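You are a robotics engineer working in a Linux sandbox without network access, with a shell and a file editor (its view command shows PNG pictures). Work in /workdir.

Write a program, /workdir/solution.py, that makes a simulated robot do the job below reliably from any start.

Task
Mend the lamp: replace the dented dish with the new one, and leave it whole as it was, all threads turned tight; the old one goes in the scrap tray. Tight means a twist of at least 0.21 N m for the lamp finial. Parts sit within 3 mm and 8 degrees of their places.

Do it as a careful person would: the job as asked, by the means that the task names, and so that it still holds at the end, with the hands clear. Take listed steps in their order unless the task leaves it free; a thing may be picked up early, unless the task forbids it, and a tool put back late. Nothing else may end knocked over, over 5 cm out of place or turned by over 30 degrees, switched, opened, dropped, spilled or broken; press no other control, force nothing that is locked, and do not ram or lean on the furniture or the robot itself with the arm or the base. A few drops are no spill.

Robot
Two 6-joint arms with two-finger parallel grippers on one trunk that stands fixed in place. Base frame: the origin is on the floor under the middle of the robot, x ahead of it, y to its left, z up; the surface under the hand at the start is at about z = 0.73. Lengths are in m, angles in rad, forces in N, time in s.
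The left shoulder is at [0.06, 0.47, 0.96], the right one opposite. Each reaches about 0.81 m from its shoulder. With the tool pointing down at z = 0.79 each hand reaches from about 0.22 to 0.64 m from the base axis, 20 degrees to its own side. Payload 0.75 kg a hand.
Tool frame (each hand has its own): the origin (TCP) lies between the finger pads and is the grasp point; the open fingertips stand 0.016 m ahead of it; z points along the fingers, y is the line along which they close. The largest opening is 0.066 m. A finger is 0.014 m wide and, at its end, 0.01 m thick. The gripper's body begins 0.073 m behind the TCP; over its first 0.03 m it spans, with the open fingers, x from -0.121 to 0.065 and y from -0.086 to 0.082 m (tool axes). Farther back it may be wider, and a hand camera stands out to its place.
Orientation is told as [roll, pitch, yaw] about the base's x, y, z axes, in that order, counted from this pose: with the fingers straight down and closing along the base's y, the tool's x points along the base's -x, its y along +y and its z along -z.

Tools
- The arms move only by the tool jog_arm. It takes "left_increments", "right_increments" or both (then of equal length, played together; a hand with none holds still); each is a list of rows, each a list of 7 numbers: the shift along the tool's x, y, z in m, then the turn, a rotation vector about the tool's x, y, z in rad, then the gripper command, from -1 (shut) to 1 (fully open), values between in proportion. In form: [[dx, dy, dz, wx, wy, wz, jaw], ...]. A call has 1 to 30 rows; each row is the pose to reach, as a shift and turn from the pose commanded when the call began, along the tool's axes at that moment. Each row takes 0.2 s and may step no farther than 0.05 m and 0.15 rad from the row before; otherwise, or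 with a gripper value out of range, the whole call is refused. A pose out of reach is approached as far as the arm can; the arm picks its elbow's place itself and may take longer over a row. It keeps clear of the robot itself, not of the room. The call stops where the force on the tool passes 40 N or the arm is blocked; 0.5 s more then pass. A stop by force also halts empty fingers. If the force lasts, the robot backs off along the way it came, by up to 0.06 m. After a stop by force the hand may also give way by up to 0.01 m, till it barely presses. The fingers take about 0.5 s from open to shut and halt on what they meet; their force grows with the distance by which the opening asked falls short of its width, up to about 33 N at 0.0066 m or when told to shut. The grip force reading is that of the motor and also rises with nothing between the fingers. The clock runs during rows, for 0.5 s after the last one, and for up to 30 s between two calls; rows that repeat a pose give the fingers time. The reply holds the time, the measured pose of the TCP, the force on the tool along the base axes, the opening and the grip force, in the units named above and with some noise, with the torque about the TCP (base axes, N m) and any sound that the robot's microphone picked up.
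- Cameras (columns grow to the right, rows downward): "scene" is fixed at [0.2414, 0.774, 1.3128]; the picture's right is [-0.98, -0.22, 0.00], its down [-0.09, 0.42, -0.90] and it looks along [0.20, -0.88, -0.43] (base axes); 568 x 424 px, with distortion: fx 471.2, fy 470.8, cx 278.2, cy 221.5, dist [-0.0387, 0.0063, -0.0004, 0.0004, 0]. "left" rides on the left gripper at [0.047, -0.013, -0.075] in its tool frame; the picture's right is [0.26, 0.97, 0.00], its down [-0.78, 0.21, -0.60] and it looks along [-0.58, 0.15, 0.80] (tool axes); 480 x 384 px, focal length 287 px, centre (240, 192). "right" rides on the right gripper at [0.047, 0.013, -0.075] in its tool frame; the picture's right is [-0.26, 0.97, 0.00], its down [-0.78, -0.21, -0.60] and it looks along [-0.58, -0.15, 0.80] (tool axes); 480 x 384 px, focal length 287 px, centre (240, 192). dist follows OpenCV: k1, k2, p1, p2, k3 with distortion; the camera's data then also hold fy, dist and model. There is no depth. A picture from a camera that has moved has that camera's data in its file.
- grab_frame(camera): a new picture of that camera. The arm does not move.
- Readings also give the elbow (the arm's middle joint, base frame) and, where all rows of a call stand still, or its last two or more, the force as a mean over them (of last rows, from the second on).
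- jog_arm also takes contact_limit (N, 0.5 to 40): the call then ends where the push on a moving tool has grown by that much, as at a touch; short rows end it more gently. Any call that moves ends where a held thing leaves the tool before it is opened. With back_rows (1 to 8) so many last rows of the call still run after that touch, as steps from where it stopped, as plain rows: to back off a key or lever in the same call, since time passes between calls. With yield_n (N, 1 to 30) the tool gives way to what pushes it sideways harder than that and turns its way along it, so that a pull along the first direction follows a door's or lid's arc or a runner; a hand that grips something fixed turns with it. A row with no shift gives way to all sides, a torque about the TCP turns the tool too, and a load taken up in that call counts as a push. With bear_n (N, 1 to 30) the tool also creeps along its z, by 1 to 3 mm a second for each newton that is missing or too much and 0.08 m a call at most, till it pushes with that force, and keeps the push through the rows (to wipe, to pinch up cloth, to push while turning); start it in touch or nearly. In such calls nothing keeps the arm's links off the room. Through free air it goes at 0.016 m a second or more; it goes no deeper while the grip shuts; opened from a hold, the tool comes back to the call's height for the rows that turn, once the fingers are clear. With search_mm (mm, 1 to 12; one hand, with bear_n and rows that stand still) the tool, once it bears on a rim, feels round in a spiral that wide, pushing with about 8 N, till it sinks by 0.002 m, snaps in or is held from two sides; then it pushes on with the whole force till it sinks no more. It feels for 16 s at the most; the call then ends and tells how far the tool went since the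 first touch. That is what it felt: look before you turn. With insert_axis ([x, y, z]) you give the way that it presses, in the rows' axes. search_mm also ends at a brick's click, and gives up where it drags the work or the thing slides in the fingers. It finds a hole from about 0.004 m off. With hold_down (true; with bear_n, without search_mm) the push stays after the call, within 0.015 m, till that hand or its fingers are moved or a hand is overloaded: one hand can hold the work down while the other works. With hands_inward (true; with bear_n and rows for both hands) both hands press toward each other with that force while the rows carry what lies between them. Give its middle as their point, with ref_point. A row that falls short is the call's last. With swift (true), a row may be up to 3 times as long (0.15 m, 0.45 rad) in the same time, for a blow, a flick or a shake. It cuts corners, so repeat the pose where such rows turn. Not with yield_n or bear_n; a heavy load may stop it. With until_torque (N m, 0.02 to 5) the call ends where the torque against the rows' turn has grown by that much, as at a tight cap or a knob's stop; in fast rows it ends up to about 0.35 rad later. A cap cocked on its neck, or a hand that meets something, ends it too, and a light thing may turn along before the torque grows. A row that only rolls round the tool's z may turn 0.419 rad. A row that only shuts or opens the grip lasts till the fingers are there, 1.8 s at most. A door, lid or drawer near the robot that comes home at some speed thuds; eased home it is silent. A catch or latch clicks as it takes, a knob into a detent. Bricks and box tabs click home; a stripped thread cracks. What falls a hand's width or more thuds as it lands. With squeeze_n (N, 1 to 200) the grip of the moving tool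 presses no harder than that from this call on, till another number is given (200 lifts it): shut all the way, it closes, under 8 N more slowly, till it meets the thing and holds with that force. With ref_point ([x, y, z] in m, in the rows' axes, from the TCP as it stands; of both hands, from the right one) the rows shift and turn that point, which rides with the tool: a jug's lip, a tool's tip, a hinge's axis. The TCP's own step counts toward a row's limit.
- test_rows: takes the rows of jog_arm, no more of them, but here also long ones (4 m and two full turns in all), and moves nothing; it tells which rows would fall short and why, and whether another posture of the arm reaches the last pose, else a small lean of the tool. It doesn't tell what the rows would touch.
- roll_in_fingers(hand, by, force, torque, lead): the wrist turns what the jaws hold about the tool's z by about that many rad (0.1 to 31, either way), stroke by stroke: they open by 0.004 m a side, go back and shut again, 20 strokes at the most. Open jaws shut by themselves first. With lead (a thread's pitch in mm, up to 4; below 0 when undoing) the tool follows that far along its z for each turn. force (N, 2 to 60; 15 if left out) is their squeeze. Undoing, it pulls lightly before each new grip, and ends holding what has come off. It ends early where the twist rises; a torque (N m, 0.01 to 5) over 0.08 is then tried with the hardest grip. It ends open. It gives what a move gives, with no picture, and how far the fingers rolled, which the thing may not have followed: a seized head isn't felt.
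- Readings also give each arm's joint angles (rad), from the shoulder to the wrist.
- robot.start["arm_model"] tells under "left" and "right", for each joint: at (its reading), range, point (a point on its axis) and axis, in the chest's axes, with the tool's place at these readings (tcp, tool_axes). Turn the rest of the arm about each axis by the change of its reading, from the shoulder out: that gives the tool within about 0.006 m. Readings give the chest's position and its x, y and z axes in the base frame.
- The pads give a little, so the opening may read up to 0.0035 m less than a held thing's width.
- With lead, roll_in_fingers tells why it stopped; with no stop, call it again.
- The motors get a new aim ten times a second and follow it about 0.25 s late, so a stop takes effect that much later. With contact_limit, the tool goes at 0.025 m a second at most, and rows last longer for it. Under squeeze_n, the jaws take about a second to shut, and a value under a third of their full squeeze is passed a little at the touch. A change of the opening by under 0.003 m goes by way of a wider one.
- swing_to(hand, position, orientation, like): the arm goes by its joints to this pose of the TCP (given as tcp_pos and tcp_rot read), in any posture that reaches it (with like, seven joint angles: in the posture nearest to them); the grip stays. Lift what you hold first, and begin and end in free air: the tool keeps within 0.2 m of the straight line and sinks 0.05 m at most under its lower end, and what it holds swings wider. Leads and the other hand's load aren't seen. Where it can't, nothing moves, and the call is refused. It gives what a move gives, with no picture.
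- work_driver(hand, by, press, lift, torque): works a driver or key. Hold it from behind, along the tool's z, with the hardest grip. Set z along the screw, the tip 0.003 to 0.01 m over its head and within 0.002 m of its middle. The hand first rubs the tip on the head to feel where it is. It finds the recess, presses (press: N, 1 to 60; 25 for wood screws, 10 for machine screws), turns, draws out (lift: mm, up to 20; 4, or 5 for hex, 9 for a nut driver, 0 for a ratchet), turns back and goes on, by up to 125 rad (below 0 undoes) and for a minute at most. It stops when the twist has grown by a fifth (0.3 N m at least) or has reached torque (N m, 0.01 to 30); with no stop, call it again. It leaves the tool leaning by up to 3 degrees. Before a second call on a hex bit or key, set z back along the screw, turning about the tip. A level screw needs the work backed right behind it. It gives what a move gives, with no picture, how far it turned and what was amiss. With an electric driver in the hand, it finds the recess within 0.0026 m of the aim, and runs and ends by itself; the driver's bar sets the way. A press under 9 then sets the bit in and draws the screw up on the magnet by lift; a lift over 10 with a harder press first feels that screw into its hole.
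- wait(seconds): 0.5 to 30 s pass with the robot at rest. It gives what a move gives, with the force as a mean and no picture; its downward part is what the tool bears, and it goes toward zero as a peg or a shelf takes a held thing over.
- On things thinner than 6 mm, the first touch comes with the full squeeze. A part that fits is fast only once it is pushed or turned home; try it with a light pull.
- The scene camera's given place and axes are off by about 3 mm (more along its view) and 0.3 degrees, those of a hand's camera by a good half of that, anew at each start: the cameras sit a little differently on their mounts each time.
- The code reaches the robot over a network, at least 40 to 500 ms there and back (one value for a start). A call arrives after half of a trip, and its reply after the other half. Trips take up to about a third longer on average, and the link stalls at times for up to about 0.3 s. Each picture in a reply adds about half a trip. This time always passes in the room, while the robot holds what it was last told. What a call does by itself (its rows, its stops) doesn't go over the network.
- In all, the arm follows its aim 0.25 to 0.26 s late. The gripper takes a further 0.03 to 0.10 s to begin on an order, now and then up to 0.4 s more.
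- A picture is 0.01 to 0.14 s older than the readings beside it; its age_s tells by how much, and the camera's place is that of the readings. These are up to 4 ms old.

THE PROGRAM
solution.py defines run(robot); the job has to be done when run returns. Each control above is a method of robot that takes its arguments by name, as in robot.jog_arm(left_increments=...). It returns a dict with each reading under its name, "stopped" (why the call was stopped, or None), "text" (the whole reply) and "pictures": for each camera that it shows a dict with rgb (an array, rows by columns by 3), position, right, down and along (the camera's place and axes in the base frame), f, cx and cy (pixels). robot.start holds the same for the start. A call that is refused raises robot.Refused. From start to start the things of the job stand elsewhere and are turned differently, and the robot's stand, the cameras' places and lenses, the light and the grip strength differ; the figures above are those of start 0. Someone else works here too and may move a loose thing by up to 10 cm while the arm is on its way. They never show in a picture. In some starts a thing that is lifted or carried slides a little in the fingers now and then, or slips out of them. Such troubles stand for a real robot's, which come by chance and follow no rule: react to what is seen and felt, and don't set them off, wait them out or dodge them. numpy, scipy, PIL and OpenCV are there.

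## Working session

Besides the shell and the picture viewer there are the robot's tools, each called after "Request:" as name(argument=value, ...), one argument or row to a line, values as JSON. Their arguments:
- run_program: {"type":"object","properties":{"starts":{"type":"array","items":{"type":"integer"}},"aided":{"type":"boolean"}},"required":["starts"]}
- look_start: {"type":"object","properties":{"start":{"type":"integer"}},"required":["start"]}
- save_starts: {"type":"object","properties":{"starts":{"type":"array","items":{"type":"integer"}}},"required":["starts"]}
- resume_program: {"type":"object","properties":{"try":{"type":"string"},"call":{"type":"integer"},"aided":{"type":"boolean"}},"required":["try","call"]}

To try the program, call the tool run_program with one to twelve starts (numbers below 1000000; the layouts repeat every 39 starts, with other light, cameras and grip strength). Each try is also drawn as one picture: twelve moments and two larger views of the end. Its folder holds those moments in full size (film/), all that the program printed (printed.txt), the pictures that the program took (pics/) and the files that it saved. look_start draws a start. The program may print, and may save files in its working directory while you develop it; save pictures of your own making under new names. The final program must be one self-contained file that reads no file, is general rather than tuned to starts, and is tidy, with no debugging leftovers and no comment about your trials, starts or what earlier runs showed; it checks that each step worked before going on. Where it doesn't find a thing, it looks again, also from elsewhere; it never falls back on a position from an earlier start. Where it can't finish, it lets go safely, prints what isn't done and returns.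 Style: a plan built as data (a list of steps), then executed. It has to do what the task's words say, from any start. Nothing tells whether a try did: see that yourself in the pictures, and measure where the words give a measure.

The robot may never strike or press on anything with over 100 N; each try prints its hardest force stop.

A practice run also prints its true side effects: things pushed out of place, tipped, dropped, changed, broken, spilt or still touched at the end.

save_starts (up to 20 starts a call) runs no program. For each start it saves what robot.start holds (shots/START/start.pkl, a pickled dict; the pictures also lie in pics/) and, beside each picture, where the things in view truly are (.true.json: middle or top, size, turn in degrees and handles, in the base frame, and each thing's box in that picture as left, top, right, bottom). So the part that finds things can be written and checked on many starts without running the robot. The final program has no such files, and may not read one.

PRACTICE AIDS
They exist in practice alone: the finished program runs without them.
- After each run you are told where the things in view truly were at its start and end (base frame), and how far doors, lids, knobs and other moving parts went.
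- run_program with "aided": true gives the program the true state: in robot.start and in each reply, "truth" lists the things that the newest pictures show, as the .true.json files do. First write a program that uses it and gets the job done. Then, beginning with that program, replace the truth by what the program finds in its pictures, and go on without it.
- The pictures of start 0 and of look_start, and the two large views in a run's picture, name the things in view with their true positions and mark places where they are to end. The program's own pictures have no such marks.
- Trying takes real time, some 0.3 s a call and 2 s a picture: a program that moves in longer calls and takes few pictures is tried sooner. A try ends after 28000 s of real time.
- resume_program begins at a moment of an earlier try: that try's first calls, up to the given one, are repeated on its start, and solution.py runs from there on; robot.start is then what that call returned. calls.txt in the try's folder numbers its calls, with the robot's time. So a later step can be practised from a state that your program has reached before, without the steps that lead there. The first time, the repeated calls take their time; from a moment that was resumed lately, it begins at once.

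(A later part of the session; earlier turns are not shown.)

```bash
cd /workdir; wc -l dev/src/*.py; cat dev/src/a_geom.py dev/src/b_shapes.py
```

```text
   97 dev/src/a_geom.py
  199 dev/src/b_shapes.py
  159 dev/src/c_vision.py
  286 dev/src/d_arm.py
  302 dev/src/e_job.py
  408 dev/src/f_handle.py
  263 dev/src/g_steps.py
 1714 total
"""Mend the temple lamp: swap its dented dish for the new one and tighten the finial again.

The hand cameras find each thing by fitting its outline to the picture. The same fit shows how
far the hand leans from what the motors read, so every grip is aimed relative to the thing itself.
Lengths are in m and angles in rad, except in the shape tables (mm, degrees).
"""
from collections import namedtuple
from functools import partial
from itertools import islice, product

import cv2
import numpy as np
from scipy.spatial.transform import Rotation

MM = 0.001
UP = np.array([0.0, 0.0, 1.0])
TURN = 2 * np.pi


class Trouble(Exception):
    """A step did not work."""


class Dropped(Trouble):
    """The part is no longer in the fingers."""


# ---------------------------------------------------------------- geometry

def rot(vector):
    return Rotation.from_rotvec(vector).as_matrix()


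def rotvec(matrix):
    return Rotation.from_matrix(matrix).as_rotvec()


def norm(v):
    return np.linalg.norm(v, axis=-1)


def unit(v):
    return v / np.maximum(norm(v), 1e-12)[..., None]


def bearing(v):
    return np.arctan2(v[..., 1], v[..., 0])


def wrap(angle, period=TURN):
    return (angle + period / 2) % period - period / 2


def turn_onto(a, b):
    """The shortest rotation that takes direction a to direction b."""
    axis = np.cross(a, b)
    return rot(unit(axis) * np.arctan2(norm(axis), a @ b))


class Pose:
    """A place p and axes R (columns). Called on points, it maps them to the outer frame."""

    def __init__(self, p=(0, 0, 0), R=np.eye(3)):
        self.p, self.R = np.array(p, float), np.array(R, float)

    def __call__(self, points):
        return np.asarray(points) @ self.R.T + self.p

    def __matmul__(self, other):
        return Pose(self(other.p), self.R @ other.R)

    def __add__(self, shift):
        return Pose(self.p + shift, self.R)

    @property
    def inv(self):
        return Pose(-self.R.T @ self.p, self.R.T)

    @property
    def z(self):
        return self.R[:, 2]

    @property
    def yaw(self):
        return bearing((turn_onto(self.z, UP) @ self.R)[:, 0])

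    def turned(self, R, about):
        return Pose(about + R @ (self.p - about), R @ self.R)

    def toward(self, other, share):
        return Pose(self.p + share * (other.p - self.p), rot(share * rotvec(other.R @ self.R.T)) @ self.R)


def upright(p, yaw=0.0):
    return Pose(p, rot(yaw * UP))


# ---------------------------------------------------------------- shapes of the things
# edges(eye, step) gives points on the lines that an eye sees, their directions, and the outward
# normal where a line is part of the silhouette. hides(points, rays) tells which points lie behind
# the shape, from samples along their lines of sight. cloud holds points on its surface.

class Lathe:
    """A turned body, from its outline (radius, height), bottom first."""

    def __init__(self, outline, bore=0.0):
        self.outline = np.reshape(outline, (-1, 2)) * MM
        self.bore = bore * MM
        (_, bottom), (_, top) = self.outline[[0, -1]]
        heights = np.r_[self.outline[:, 1], np.arange(bottom, top, 0.012)]
        radii = np.interp(heights, *self.outline.T[::-1])
        self.cloud = np.array([[r * np.cos(a), r * np.sin(a), z]
                               for r, z in zip(radii, heights) for a in np.arange(16) * TURN / 16])

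    def edges(self, eye, step):
        line = np.vstack([[self.bore, self.outline[0, 1]], self.outline, [self.bore, self.outline[-1, 1]]])
        sides = np.diff(line, axis=0)
        normals = unit(sides[:, ::-1] * [1, -1])
        away = norm(eye[:2]) + 1e-9
        rows = [np.zeros((0, 9))]
        for start, side, n in zip(line, sides, normals):
            lever = n[0] * start[0] - n[1] * (eye[2] - start[1])
            if abs(lever) < abs(n[0]) * away:
                count = max(1, round(norm(side) / step))
                grazing = np.arccos(lever / (n[0] * away))
                rows += [[*(start + side * (k + 0.5) / count), angle, *unit(side), 0, *n, 1]
                         for k in range(count) for angle in (-grazing, grazing)]
        corners = list(zip(line[1:-1], normals[:-1], normals[1:]))
        if self.bore:
            inward = np.array([-1, 0])
            corners += [(line[0], inward, normals[0]), (line[-1], normals[-1], inward)]
        for (r, z), below, above in corners:
            if below[0] * above[1] > below[1] * above[0]:
                angles = np.linspace(-np.pi, np.pi, max(8, int(TURN * r / step)), endpoint=False)
                one, two = (n[0] * (away * np.cos(angles) - r) + n[1] * (eye[2] - z) > 0 for n in (below, above))
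                ring = np.tile([r, z, 0, 0, 0, 1, *unit(below + above), 0], (len(angles), 1))
                ring[:, 2], ring[:, 8] = angles, (one != two) & (r > self.bore)
                rows.append(ring[(one != two) | (one & two & (below @ above < 0.6))])
        r, z, angle, along_r, along_z, around, normal_r, normal_z, outer = np.vstack(rows).T[..., None]
        out = np.hstack([np.cos(angle + bearing(eye)), np.sin(angle + bearing(eye)), 0 * angle])
        return (out * r + UP * z, out * along_r + UP * along_z + np.cross(UP, out) * around,
                (out * normal_r + UP * normal_z) * outer)

    def hides(self, points, rays):
        radius = np.interp(rays[..., 2], *self.outline.T[::-1], left=0, right=0)
        return (np.hypot(rays[..., 0], rays[..., 1]) < radius - 0.4 * MM).any(1)


class Bowl:
    """The five-spouted bowl of a dish, from its rim (angle from a spout, radius), its height,
    and its dents (angle, depth, half width)."""

    def __init__(self, rim, height, dents=()):
        self.table = np.reshape(rim, (-1, 2)) * [np.pi / 180, MM]
        self.dents = np.reshape(dents, (-1, 3)) * [np.pi / 180, MM, np.pi / 180]
        self.height = height * MM
        self.cloud = self.rim(np.arange(30) * TURN / 30)

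    def rim(self, angle):
        middle, depth, width = self.dents.T
        dent = np.exp(-0.5 * (wrap(angle[:, None] - middle) / width) ** 2) @ depth
        r = np.interp(np.abs(wrap(angle, SPOUTS)), *self.table.T) - dent
        return np.stack([r * np.cos(angle), r * np.sin(angle), self.height - 0.47 * dent], -1)

    def edges(self, eye, step):
        angle = np.linspace(0, TURN, int(0.25 / step), endpoint=False)
        outer, along = self.rim(angle), unit(self.rim(angle + 0.02) - self.rim(angle - 0.02))
        inner = outer * [0.928, 0.928, 1.02]
        return np.r_[outer, inner], np.r_[along, along], np.r_[np.cross(along, UP), 0 * along]

    def hides(self, points, rays):
        def depth(q):
            share = norm(q[..., :2]) / np.interp(np.abs(wrap(bearing(q), SPOUTS)), *self.table.T)
            floor = self.height * np.maximum((share - 0.45) / 0.55, 0.16)
            return np.minimum(q[..., 2] - floor, self.height - q[..., 2])

        held_in = (depth(points) > -MM) & (points[:, 2] > 7 * MM) & (rays[:, -1, 2] > points[:, 2] + 0.04)
        return (depth(rays) > 0.3 * MM).any(1) & ~held_in


class Tray:
    """A square tray, from its half widths at the bottom and the rim, and its height."""

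    def __init__(self, bottom, rim, height):
        self.rings = ((bottom * MM, 0.0), (rim * MM, height * MM))
        self.cloud = self.edges(UP, 0.015)[0]

    def edges(self, eye, step):
        rows = []
        for out in np.array([[1, 0, 0], [0, 1, 0], [-1, 0, 0], [0, -1, 0]]):
            along, facing = np.cross(UP, out), eye @ out > self.rings[1][0] + 0.1 * eye[2]
            for half, z in self.rings[0 if facing else 1:]:
                rows += [(out * half + along * s + UP * z, along, out * (not (facing and z)))
                         for s in np.arange(0.012 - half, half - 0.012, step)]
        return np.transpose(rows, (1, 0, 2))

    def hides(self, points, rays):
        return np.zeros(len(points), bool)


class Fingers:
    """The straight edges of the two open fingers, in the tool frame."""

    OUTLINE = np.array([[25, 27.8, -55], [9, 0.5, 15.5], [-0.4, -0.2, 14], [-27.3, 7.5, -55]]) * MM
    hides = Tray.hides

    @classmethod
    def corners(cls, width):
        return [(cls.OUTLINE + [0, width / 2, 0]) * [1, side, 1] for side in (-1, 1)]

    def edges(self, eye, step):
        rows = [(a + (b - a) * share, unit(b - a), np.zeros(3))
                for finger in self.corners(OPEN) for a, b in zip(finger, finger[1:])
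                for share in np.linspace(0, 1, int(norm(b - a) / step) + 3)[1:-1]]
        return np.transpose(rows, (1, 0, 2))


OPEN = 0.066          # largest opening of the fingers
SPOUTS = TURN / 5     # angle between two spouts of a dish
BOARD = 0.745         # rough height of the work board
ROD_TIP = 0.203       # above the bottom of the foot
PITCH = 0.001         # of the finial's thread

HUB = Lathe([21.3, 0, 21, 3.5, 11.3, 3.6, 11.2, 14, 12.1, 15, 12.3, 34, 13.1, 35.5, 13.7, 40], 3.5)
RIM = [0, 59, 2.5, 58.2, 5, 56.2, 8, 53.1, 12, 49.5, 18, 47.7, 36, 47.6]
SHAPES = {
    'foot': [Lathe([58, 0, 59, 3.6, 56, 7.4, 50.3, 13.8, 43.7, 20, 35, 26, 22, 31, 15, 34, 12, 37, 15.5, 40, 14, 44]),
             Lathe([3, 44, 3, ROD_TIP / MM])],
    'long stem': [Lathe([14, 0, 15.5, 1.6, 15.6, 4.8, 13.5, 6.5, 9.5, 8, 13.2, 11.8, 14.5, 16, 14.5, 20.6, 13, 24.6,
                         9.5, 29, 13, 33.4, 14.5, 37.4, 14.5, 42, 13.2, 46.2, 9.5, 50, 13.5, 51.5, 15.6, 53.2,
                         15.5, 56.4, 14, 58], 3.5)],
    'dented dish': [HUB, Bowl(RIM, 21.8, [178.5, 5.5, 10.4, 252, 4.6, 8.3, 323.6, 7.9, 13.8])],
    'new dish': [HUB, Bowl(RIM, 21.8)],
    'short stem': [Lathe([14.4, 0, 15.7, 1.4, 15.7, 5.2, 13.5, 6.5, 9.5, 8, 12.5, 10, 13.6, 13, 12.3, 16, 9.4, 18,
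                          12.3, 20, 13.6, 23, 12.5, 26, 9.5, 28, 13.5, 29.5, 15.7, 30.8, 15.7, 34.6, 14.4, 36], 3.5)],
    'collar': [Lathe([14.4, 0, 17.7, 2.3, 20.1, 4.8, 21.5, 8.5, 21.6, 18], 3.5)],
    'finial': [Lathe([14.7, 0, 14.6, 14.2, 7.6, 16.3, 11.3, 19.3, 13, 23, 12.8, 26.9, 10.6, 30.9, 5.5, 34, 8, 35.8,
                      4, 38.1, 4.5, 41.1, 3.1, 47, 0.4, 52])],
    'tray': [Tray(73, 75, 24)],
}

# The pads, 'ahead' of the TCP, take a part at the height 'level', where it is 'width' wide;
# they come to it with the given opening.
Grip = namedtuple('Grip', 'level ahead width opening')
# seat: height of the part's bottom in the lamp; tilts: those at which it rests after a fall;
# grip and fallen_grip: how it is taken when it stands, and when it does not.
Part = namedtuple('Part', 'seat height tilts grip fallen_grip', defaults=[None] * 3)
DISH = Part(0.102, 0.040, [np.pi], Grip(0.037, 0.0, 0.0265, 0.052), Grip(0.001, 0.012, 0.042, 0.056))
PARTS = {
    'foot': Part(0.0, 0.044),
    'long stem': Part(0.044, 0.058),
    'dented dish': DISH,
    'new dish': DISH,
    'short stem': Part(0.142, 0.036, [np.pi / 2], Grip(0.032, -0.006, 0.0296, OPEN), Grip(0.018, 0.009, 0.0285, 0.049)),
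    'collar': Part(0.178, 0.018, [np.pi / 2, np.pi], Grip(0.014, 0.007, 0.0425, OPEN), Grip(0.009, 0.009, 0.0425, 0.061)),
    'finial': Part(0.196, 0.052, [1.745], Grip(0.010, 0.010, 0.0283, OPEN), Grip(0.011, 0.010, 0.0283, 0.047)),
}


def model_of(name):
    """A model is a list of (shape, height of its bottom)."""
    return [(shape, 0.0) for shape in SHAPES[name]]


def cloud_of(model):
    points = np.vstack([shape.cloud + level * UP for shape, level in model])
    return points[np.unique(np.round(points / 0.012), axis=0, return_index=True)[1]]


def fallen(pose):
    return pose.z[2] < 0.97


def middle(part, pose):
    return pose(PARTS[part].height / 2 * UP)


def lowest(part, pose):
    return min(pose(shape.cloud)[:, 2].min() for shape in SHAPES[part])


def resting(part, R):
    """The pose of a part with these axes that lies on the origin of a level plane."""
    pose = Pose(R=R)
    return pose + -np.r_[middle(part, pose)[:2], lowest(part, pose)]


def fallen_poses(part, place):
    """All the ways in which a part may lie at a place."""
    poses = []
    for tilt in PARTS[part].tilts:
        yaws = np.arange(12) * TURN / 12 if tilt < 3 else np.arange(15) * TURN / 15 if 'dish' in part else [0.0]
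        poses += [upright(place, yaw) @ resting(part, rot([0, tilt, 0])) for yaw in yaws]
    return poses
```

```bash
cd /workdir; cat dev/src/c_vision.py dev/src/d_arm.py
```

```text
# ---------------------------------------------------------------- finding a shape in a picture

# score: the share of its visible edge points that a fit found; count: how many are visible;
# on_red: the share of its silhouette that stands out from the board; merit: for ranking fits.
Fit = namedtuple('Fit', 'pose score count on_red merit', defaults=(0.0, 0, 0.0, 0.0))


def best_of(fits):
    return max(fits, key=lambda fit: fit.merit)


def sample(image, uv, mode=cv2.INTER_LINEAR):
    grid = np.clip(uv, -9, 9999).astype(np.float32).reshape(len(uv), -1, 2)
    return cv2.remap(image, grid, None, mode).reshape(uv.shape[:-1] + image.shape[2:])


def doubled(normals):
    """Directions as (cos, sin) of twice their angle, so that opposite ones are alike."""
    return np.stack([normals[:, 0] ** 2 - normals[:, 1] ** 2, 2 * normals[:, 0] * normals[:, 1]], 1)


def uncertainty(pose, pivot, shift, lean=0.002, spin=0.002, aim=0.0):
    """Covariance of a pose's (shift, turn): its own, and that of the camera's aim about the pivot."""
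    own = np.diag(np.r_[np.broadcast_to(shift, 3), lean, lean, spin] ** 2)
    lever = np.r_[np.cross(np.eye(3), pose.p - pivot).T, np.eye(3)]
    return own + lever @ lever.T * aim ** 2


class Picture:
    """A hand camera's picture, as maps of its edges and of the board's red."""

    def __init__(self, shot, tool, mount):
        self.rgb, self.tool, self.camera = shot['rgb'], tool, tool @ mount
        self.f, self.centre = shot['f'], np.array([shot['cx'], shot['cy']]) - 0.5
        smooth = cv2.GaussianBlur(self.rgb.astype(np.float32), (0, 0), 0.8)
        gx, gy = (cv2.Sobel(smooth, -1, *order) / 8 for order in ((1, 0), (0, 1)))
        xx, yy, xy = (gx * gx).sum(2), (gy * gy).sum(2), (gx * gy).sum(2)
        self.tensor = np.dstack([xx - yy, 2 * xy, xx + yy])
        self.field = self.tensor[..., :2] / (self.tensor[..., 2:] + 60)
        self.red = np.clip((np.log(smooth + 8) @ np.float32([1, -2, 1]) - 0.15) / 0.35, 0, 1)
        self.colour = np.log(cv2.blur(smooth, (3, 3)) + 23)
        self.free = np.zeros(xx.shape, np.uint8)
        self.free[3:-3, 3:-3] = 1

    def project(self, points):
        local = (points - self.camera.p) @ self.camera.R
        return local[..., :2] / np.maximum(local[..., 2:], 0.005) * self.f + self.centre

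    def shows(self, uv):
        return sample(self.free, uv, cv2.INTER_NEAREST) > 0

    def cover(self, uv):
        """Leaves the region around these picture points out of all later fits."""
        hull = cv2.convexHull(np.round(uv).astype(np.int32))
        cv2.fillPoly(self.free, [hull], 0)
        cv2.polylines(self.free, [hull], True, 0, 7)

    def cover_fingers(self, width):
        for corners in Fingers.corners(width):
            a, b, c, d = self.project(self.tool(corners))
            self.cover(np.array([b + 900 * unit(a - b), b, c, c + 900 * unit(d - c)]))

    def cover_thing(self, model, pose):
        points = pose(np.vstack([shape.cloud + level * UP for shape, level in model]))
        if ((points - self.camera.p) @ self.camera.z).min() > 0.01:
            self.cover(self.project(points))

    def outline(self, model, pose, spacing=3.0):
        """The model's visible edges in its own frame: rows of point, direction, normal, shape number."""
        eye = pose.inv(self.camera.p)
        rows = []
        for number, (shape, level) in enumerate(model):
            step = spacing * norm(eye - (level + 0.02) * UP) / self.f
            points, along, outward = shape.edges(eye - level * UP, step)
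            rows.append(np.c_[points + level * UP, along, outward, np.full(len(points), number)])
        edges = np.vstack(rows)
        rays = edges[:, None, :3] + unit(eye - edges[:, None, :3]) * np.linspace(0.04, 0.42, 45)[:, None] ** 2
        for shape, level in model:
            seen = ~shape.hides(edges[:, :3] - level * UP, rays - level * UP)
            edges, rays = edges[seen], rays[seen]
        return edges

    def lines(self, edges, pose):
        """The edge points in space, in the picture, and their outward normals in the picture."""
        points = pose(edges[:, :3])
        uv = self.project(points)
        along, outward = (self.project(points + 1e-4 * edges[:, k:k + 3] @ pose.R.T) - uv for k in (3, 6))
        normals = unit(along)[:, ::-1] * [1, -1]
        return points, uv, normals * np.where((outward * normals).sum(1) < 0, -1, 1)[:, None]

    def match(self, edges, pose, reach):
        """For each edge point: how a step of the pose moves it, how far along its normal the picture has
        that edge, how surely, how much redder it is outside, and whether the point is in view."""
        points, uv, normals = self.lines(edges, pose)
        offsets = np.arange(-reach - 1, reach + 1.1, 0.5)
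        across = uv[:, None] + offsets[:, None] * normals[:, None]
        tensor = sample(self.tensor, across)
        strength = np.sqrt(np.maximum(2 * (tensor[..., :2] * doubled(normals)[:, None]).sum(2) - tensor[..., 2], 0))
        outside, inside = (sample(self.red, across + side * normals[:, None]) for side in (2.5, -2.5))
        redder = (outside - inside) * edges[:, 6:9].any(1)[:, None]
        merit = ((1 + 0.8 * redder) * strength / (strength + 12) * np.exp(-0.5 * (offsets / reach) ** 2))[:, 1:-1]
        merit *= (strength[:, 1:-1] >= strength[:, :-2]) & (strength[:, 1:-1] > strength[:, 2:])
        each, best = np.arange(len(uv)), merit.argmax(1) + 1
        before, peak, after = (strength[each, best + k] for k in (-1, 0, 1))
        offset = offsets[best] + np.clip((before - after) / np.minimum(before - 2 * peak + after, -1e-6), -1, 1) / 4
        sure = (merit.max(1) > 0) * peak ** 2 / (peak ** 2 + 40) * np.minimum(1 + 0.8 * redder[each, best], 1)
        slope = np.c_[normals * self.f, -(normals * (uv - self.centre)).sum(1)] @ self.camera.R.T
        slope /= np.maximum((points - self.camera.p) @ self.camera.z, 0.005)[:, None]
        return np.c_[slope, np.cross(points - pose.p, slope)], offset, sure, redder[each, best], self.shows(uv)

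    def refine(self, model, pose, prior, spread, rounds=((8, 6), (4, 3, 2), (2, 2))):
        """Robust Gauss-Newton fit of the pose; spread is its covariance around the prior."""
        stiffness = np.linalg.inv(spread)
        for reaches in rounds:
            edges = self.outline(model, pose)
            if len(edges) < 8:
                return Fit(pose)
            for reach in reaches:
                jacobian, offset, sure, redder, shown = self.match(edges, pose, reach)
                drift = np.r_[pose.p - prior.p, rotvec(pose.R @ prior.R.T)]
                step = np.zeros(6)
                for _ in range(4):
                    weight = 0.25 * shown * sure / ((reach / 3) ** 2 + (offset - jacobian @ step) ** 2)
                    step = np.linalg.solve(jacobian.T * weight @ jacobian + stiffness,
                                           jacobian.T @ (weight * offset) - stiffness @ drift)
                pose = Pose(pose.p + step[:3], rot(step[3:]) @ pose.R)
        good = shown * sure * np.exp(-0.5 * ((offset - jacobian @ step) / 0.9) ** 2)
        count, silhouette = int(shown.sum()), (shown & edges[:, 6:9].any(1)).sum()
        return Fit(pose, good.sum() / max(count, 1), count, good @ redder / max(silhouette, 1),
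                   good @ (1 + 0.8 * redder) - 0.25 * count)

    def search(self, model, priors, spread, tries=4000, keep=4):
        """Tries many poses around the priors on blurred edge maps, then refines the best few."""
        fields = [cv2.GaussianBlur(self.field * self.free[..., None], (0, 0), blur) for blur in (5, 3.5, 2.5)]
        random, root = np.random.default_rng(0), np.linalg.cholesky(spread)
        hopefuls = []
        for prior in priors:
            edges = self.outline(model, prior, 6.0)
            if len(edges) < 8:
                continue
            edges = edges[::len(edges) // 160 + 1]
            points, _, normals = self.lines(edges, prior)
            best = np.zeros((1, 6))
            for field, count, width in zip(fields, (tries, tries // 3, tries // 4), (1, 0.25, 0.1)):
                steps = best[np.arange(count) % len(best)] + width * random.normal(size=(count, 6)) @ root.T
                steps = np.r_[best, steps]
                uv = self.project((points - prior.p) @ rot(-steps[:, 3:]) + prior.p + steps[:, None, :3])
                score = (sample(field, uv) * doubled(normals)).sum(2).mean(1)
                order = np.argsort(-score)[:40]
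                best = steps[order]
            tried = []
            for k in order:
                if all(norm(uv[k] - uv[other]).mean() > 6 for other in tried):
                    tried.append(k)
                    hopefuls.append((score[k], Pose(prior.p + steps[k, :3], rot(steps[k, 3:]) @ prior.R), prior))
        hopefuls.sort(key=lambda h: -h[0])
        fits = [self.refine(model, pose, prior, spread) for _, pose, prior in hopefuls[:keep]]
        return best_of(fits + [self.refine(model, priors[0], priors[0], spread, ((4, 3), (2, 2)))])

# ---------------------------------------------------------------- moving an arm
# Joints: heading, rise of the upper arm, bend of the elbow, forearm roll, wrist pitch, hand roll.

LOWEST = np.array([-2.2, 0.19, 0.1, -2.2, 0.28, -2.95])
HIGHEST = np.array([2.2, 2.6, 2.6, 2.2, 2.12, 2.95])
FINGERS_DOWN = np.diag([-1.0, 1.0, -1.0])


def euler(axes, angles):
    return Rotation.from_euler(axes, angles).as_matrix()


def camera_pose(shot):
    return Pose(shot['position'], rot(rotvec(np.transpose([shot['right'], shot['down'], shot['along']]))))


class Arm:
    """One arm. Its poses are those of the true hand, as far as its camera has shown them."""

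    def __init__(self, robot, side):
        self.robot, self.side = robot, side
        model = robot.start['arm_model'][side]
        shoulder, elbow, wrist = np.array(model['point'])[[1, 3, 5]]
        self.shoulder = shoulder + robot.start['chest position']
        self.upper, self.fore, self.hand = norm(elbow - shoulder), norm(wrist - elbow), norm(model['tcp'] - wrist)
        self.true_turn = np.eye(3)      # from the hand's axes as read to its true axes
        self.turns = {}                 # the same, as last seen at each thing
        self.ways = np.zeros(6)         # at which end of its play each joint stands
        self.jaw = 1.0
        self.load = self.load_pose = None
        self.note(robot.start)
        self.given_mount = self.mount = self.as_read.inv @ camera_pose(robot.start['pictures'][side])

    def note(self, reply):
        self.reply = reply
        self.as_read = Pose(self.read('tcp_pos'), euler('xyz', self.read('tcp_rot')) @ FINGERS_DOWN)

    def read(self, name):
        return np.array(self.reply[f'{self.side}_{name}'])

    @property
    def tool(self):
        return Pose(self.as_read.p, self.true_turn @ self.as_read.R)

    @property
    def lean(self):
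        return np.arccos(min(-self.tool.z[2], 1))

    @property
    def q(self):
        return self.solve(self.tool)[0]

    def recall(self, thing):
        """The hand's error changes with the posture, so a return to a thing goes by what was seen there."""
        self.true_turn = self.turns.get(thing, self.true_turn)

    def heading_to(self, point):
        return bearing(point - self.shoulder)

    def solve(self, pose):
        """The joints for a pose, and how far the arm could still stretch there."""
        R = self.true_turn.T @ pose.R
        wrist = pose.p - self.hand * R[:, 2] - self.shoulder
        a, b, c = self.upper, self.fore, norm(wrist)
        bend = np.arccos(np.clip((c * c - a * a - b * b) / (2 * a * b), -1, 1))
        rise = np.arctan2(wrist[2], norm(wrist[:2])) + np.arctan2(b * np.sin(bend), a + b * np.cos(bend))
        M = euler('ZY', [bearing(wrist), np.pi / 2 - rise + bend]).T @ R
        q = [bearing(wrist), rise, bend, bearing(M[:, 2]), np.arccos(np.clip(M[2, 2], -1, 1)), bearing(M[2] * [-1, 1, 0])]
        return np.array(q), a + b - c

    def reaches(self, pose, spare=0.005):
        q, stretch = self.solve(pose)
        return stretch >= spare and (q > LOWEST).all() and (q < HIGHEST).all()

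    def links(self, q):
        """Elbow, wrist, TCP and hand axes (as read) for rows of joints."""
        heading, rise, bend = np.atleast_2d(q).T[:3]
        upper = euler('ZY', np.c_[heading, np.pi / 2 - rise])
        fore = euler('ZY', np.c_[heading, np.pi / 2 - rise + bend])
        R = fore @ euler('ZYZ', np.atleast_2d(q)[:, 3:])
        elbow = self.shoulder + self.upper * upper[..., 2]
        wrist = elbow + self.fore * fore[..., 2]
        return elbow, wrist, wrist + self.hand * R[..., 2], R

    def within_reach(self, pose):
        """The pose, with the fingers tipped outward as far as it takes to reach it."""
        sideways = rot(self.heading_to(pose.p) * UP)[:, 1]
        for tip in np.arange(0, 1.0, 0.03):
            tipped = pose.turned(rot(-tip * sideways), pose.p)
            if self.solve(tipped)[1] >= 0.008:
                break
        return tipped

    def boxes(self, width=None):
        """Boxes in the tool frame (lowest and highest corner) that hold the hand, from the fingertips back."""
        half = (width or self.read('width')) / 2
        return np.array([[[-0.009, -half - 0.012, 0.0], [0.009, half + 0.012, 0.016]],
                         [[-0.018, -half - 0.02, -0.03], [0.018, half + 0.02, 0.0]],
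                         [[-0.03, -half - 0.03, -0.073], [0.03, half + 0.03, -0.03]],
                         [[-0.121, -0.088, -0.14], [0.067, 0.088, -0.073]],
                         [[-0.05, -0.05, -0.24], [0.05, 0.05, -0.14]]])

    def body(self):
        """Points on this arm, for the other one to keep away from."""
        elbow, wrist, _, _ = self.links(self.q)
        corners = [np.where([k & 1, k & 2, k & 4], high, low) for low, high in self.boxes() for k in range(8)]
        return np.vstack([np.linspace(self.shoulder, elbow[0], 7), np.linspace(elbow[0], wrist[0], 7), self.tool(corners)])

    def gaps(self, q, obstacles, width=None):
        """For rows of joints, the least distance to the obstacles (rows of point and radius).
        Fingers that are set round a part, with this width, need less room than on the way."""
        elbow, wrist, tcp, R = self.links(q)
        R = self.true_turn @ R
        points, radius = obstacles[:, :3], obstacles[:, 3]
        local = (points - tcp[:, None]) @ R
        gaps = [norm(np.maximum(np.maximum(low - local, local - high), 0)) for low, high in self.boxes(width)]
        gaps[:2] = [gap + (0.01 if width else -0.004) for gap in gaps[:2]]
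        axis, offset = unit(wrist - elbow)[:, None], points - elbow[:, None]
        gaps.append(norm(offset - axis * np.clip((offset * axis).sum(2), 0, self.fore)[..., None]) - 0.04)
        if self.load:
            local = self.load_pose.inv(local)
            girth = max(norm(shape.cloud[:, :2]).max() for shape in SHAPES[self.load])
            half = PARTS[self.load].height / 2
            gaps.append(np.hypot(np.maximum(norm(local[..., :2]) - girth, 0),
                                 np.maximum(np.abs(local[..., 2] - half) - half, 0)))
        body = np.array([[x, y, -0.073] for x in (-0.121, 0.067) for y in (-0.088, 0.088)])
        lowest = (tcp[:, 2:] + R[:, 2] @ body.T).min(1)
        return np.minimum((np.min(gaps, 0) - radius).min(1), lowest - BOARD)

    def jog(self, rows, **options):
        rows = [[*map(float, row), self.jaw] for row in rows]
        self.note(self.robot.jog_arm(**{self.side + '_increments': rows}, **options))
        stopped = self.reply['stopped']
        if stopped and 'left the tool' in stopped:
            raise Dropped(f'the {self.load} slipped out of the fingers')
        return stopped

    def aim_for(self, q):
        """A joint trails its aim by its play. The shoulder's play and sag grow with the arm's lever."""
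        lever = self.upper * np.cos(q[1]) + self.fore * np.cos(q[1] - q[2])
        play, sag = np.array([[2, 1.5 + 22 * lever, 5.5, 4, 4, 3], [0, 40 * lever, 0, 0, 0, 0]]) / 1000
        return q + self.ways * play + sag

    def follow(self, path, pace=1.0, relax=False, **options):
        """Goes through rows of joints, aiming beyond each by the joints' play. Returns why it stopped.
        With relax, the aim comes back to the middle of the play at the end, so that nothing creeps on."""
        fine = [self.q]
        for q in path:
            _, _, tcp, R = self.links(np.linspace(fine[-1], q, 9))
            shift = norm(np.diff(tcp, axis=0)).max() / 0.03
            turn = norm(rotvec(R[1:] @ R[:-1].transpose(0, 2, 1))).max() / 0.095
            fine += list(np.linspace(fine[-1], q, int(8 * max(shift, turn) / pace) + 2)[1:])
        for first in range(1, len(fine), 26):
            last = self.q
            aims = [self.aim_for(last)]
            for q in fine[first:first + 26]:
                self.ways = np.where(np.abs(q - last) > 0.0008, np.sign(q - last), self.ways)
                aims.append(self.aim_for(q))
                last = q
            if relax and last is fine[-1]:
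                self.ways = np.zeros(6)
                aims += [aims[-1]] * 2 + [self.aim_for(last)] * 2
            _, _, tcp, R = self.links(aims)
            stopped = self.jog(np.c_[(tcp[1:] - tcp[0]) @ R[0], rotvec(R[0].T @ R[1:])], **options)
            if stopped and not options:
                raise Trouble(f'the {self.side} arm was stopped: {stopped}')
            if stopped:
                return stopped
        return None

    def move(self, goal, pace=0.6, relax=True):
        """Moves the TCP on a straight line."""
        start = self.tool
        count = int(norm(goal.p - start.p) / (0.025 * pace)) + 1
        path = [self.solve(self.within_reach(start.toward(goal, (k + 1) / count)))[0] for k in range(count)]
        if np.abs(np.diff([self.q, *path], axis=0)).max() > 2:
            raise Trouble(f'the {self.side} wrist cannot turn that way')
        self.follow(path, pace, relax)

    def settle(self, goal, within=(0.001, 0.001, 0.0015)):
        """Moves there, and again until the hand has arrived within these limits along its axes."""
        for attempt in range(8):
            miss = goal.inv @ self.tool
            if norm(miss.p / within) < 1 + 0.1 * attempt and norm(rotvec(miss.R)) < 0.015:
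                break
            self.move(goal)

    def travel(self, goal, obstacles):
        """Goes to a pose by the shortest way that keeps clear of the obstacles."""
        ends, ample = (self.q, self.solve(goal)[0]), 0.033 if self.load else 0.05
        if not self.reaches(goal, 0.002):
            raise Trouble(f'the {self.side} hand cannot reach {goal.p.round(3)}')

        def raised(pose, height, pull):
            inward = -rot(self.heading_to(pose.p) * UP)[:, 0]
            via = self.within_reach(pose + max(height - pose.p[2], 0) * UP + pull * inward)
            return np.clip(self.solve(via)[0], LOWEST, HIGHEST)

        def cost(route):
            legs = list(zip(route, route[1:]))
            path = np.vstack([np.linspace(a, b, int(np.abs(b - a)[:5].max() / 0.03 + abs(b - a)[5] / 0.15) + 2)
                              for a, b in legs])
            gaps = self.gaps(path, obstacles)
            _, _, tcp, _ = self.links(path)
            steps = norm(np.diff(tcp, axis=0)) + 0.03 * np.abs(np.diff(path[:, 5]))
            blocked = gaps.min() < min(0.012, gaps[0] - 0.003, gaps[-1] - 0.003)
            return 100 * blocked + steps @ (1 + (np.maximum(ample - gaps[1:], 0) / 0.01) ** 2), gaps.min()

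        least, gap = cost(ends)
        route = ends
        if gap < 0.8 * ample:
            for height in (0.0, max(self.tool.p[2], goal.p[2]) + 0.01, 0.9, 0.97, 1.04, 1.1):
                for pull in (0.0, 0.08, 0.18):
                    one, two = raised(self.tool, height, pull), raised(goal, height, pull)
                    for vias in ([one], [two], [one, two]):
                        price = cost([ends[0], *vias, ends[1]])[0]
                        if price < least:
                            least, route = price, [ends[0], *vias, ends[1]]
        if least >= 100:
            raise Trouble(f'the {self.side} hand has no free way to {goal.p.round(3)}')
        self.follow(route[1:], relax=True)

    def strain(self, poses, obstacles, spare=0.005, width=None):
        """For each pose, how cramped and contorted the arm is there; infinite where it will not do."""
        solved = [self.solve(pose) for pose in poses]
        q, stretch = (np.array(column) for column in zip(*solved))
        possible = (stretch > spare) & (q > LOWEST).all(1) & (q < HIGHEST).all(1)
        gaps = np.zeros(len(q))
        if possible.any():
            gaps[possible] = self.gaps(q[possible], obstacles, width)
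        costs = 60 * np.maximum(0.045 - gaps, 0) + 15 * np.maximum(0.03 - stretch, 0) + 2 * np.maximum(0.55 - q[:, 4], 0)
        costs += 0.3 * np.abs(q[:, 3]) + 0.1 * np.abs(q[:, 5]) + 2 * (np.abs(q[:, 5]) > 2.7)
        return np.where(gaps > 0.012, costs, np.inf)

    def roll(self, by, step=0.38, **options):
        """Turns the hand about its own z. Returns why it stopped."""
        count = int(abs(by) / step) + 1
        self.ways[5] = np.sign(by)
        return self.jog([[0, 0, 0, 0, 0, by * (k + 1) / count] for k in range(count)], **options)

    def nudge(self, by, axis, **options):
        """A small turn about an upright axis, with no allowance for play, which would drag a held thing."""
        shift = (rot(by * UP) - np.eye(3)) @ (self.tool.p - axis)
        self.jog([np.r_[shift @ self.as_read.R, by * self.tool.R[2]]], **options)

    def open(self, width=OPEN):
        """Opens the fingers, after taking off any downward push that would make the hand sink."""
        push = self.read('wrist_force')[2] - 4
        if push > 0 and self.jaw == -1:
            self.jog([np.r_[min(push, 15) * MM * self.as_read.R[2], 0, 0, 0]])
            self.ways = np.zeros(6)
        self.jaw = 2 * width / OPEN - 1
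        self.jog([np.zeros(6)])

    def shut(self, force):
        self.jaw = -1.0
        self.jog([np.zeros(6)], squeeze_n=force)

    def holds(self, grip):
        return abs(self.read('width') - grip.width) < 0.004

    def pressing(self, force):
        """The options for a move in which the hand bears straight down with this force."""
        return dict(bear_n=force, insert_axis=(-self.as_read.R[2]).tolist())

    def press_down(self, force, depth, **options):
        """Lowers the hand by about this depth, or until it bears on something."""
        self.jog(np.zeros((int(depth / 0.004) + 1, 6)), **self.pressing(force), **options)

    def twist(self):
        """The torque with which the hand turns about its own z."""
        return -self.read('wrist_torque') @ self.tool.z

    def picture(self, covered=True):
        shot = self.robot.grab_frame(camera=self.side)['pictures'][self.side]
        self.as_read = camera_pose(shot) @ self.given_mount.inv
        picture = Picture(shot, self.tool, self.mount)
        if covered:
            self.cover_hand(picture)
        return picture

    def cover_hand(self, picture):
        picture.cover_fingers(self.read('width'))
        if self.load:
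            picture.cover_thing(model_of(self.load), self.tool @ self.load_pose)
```

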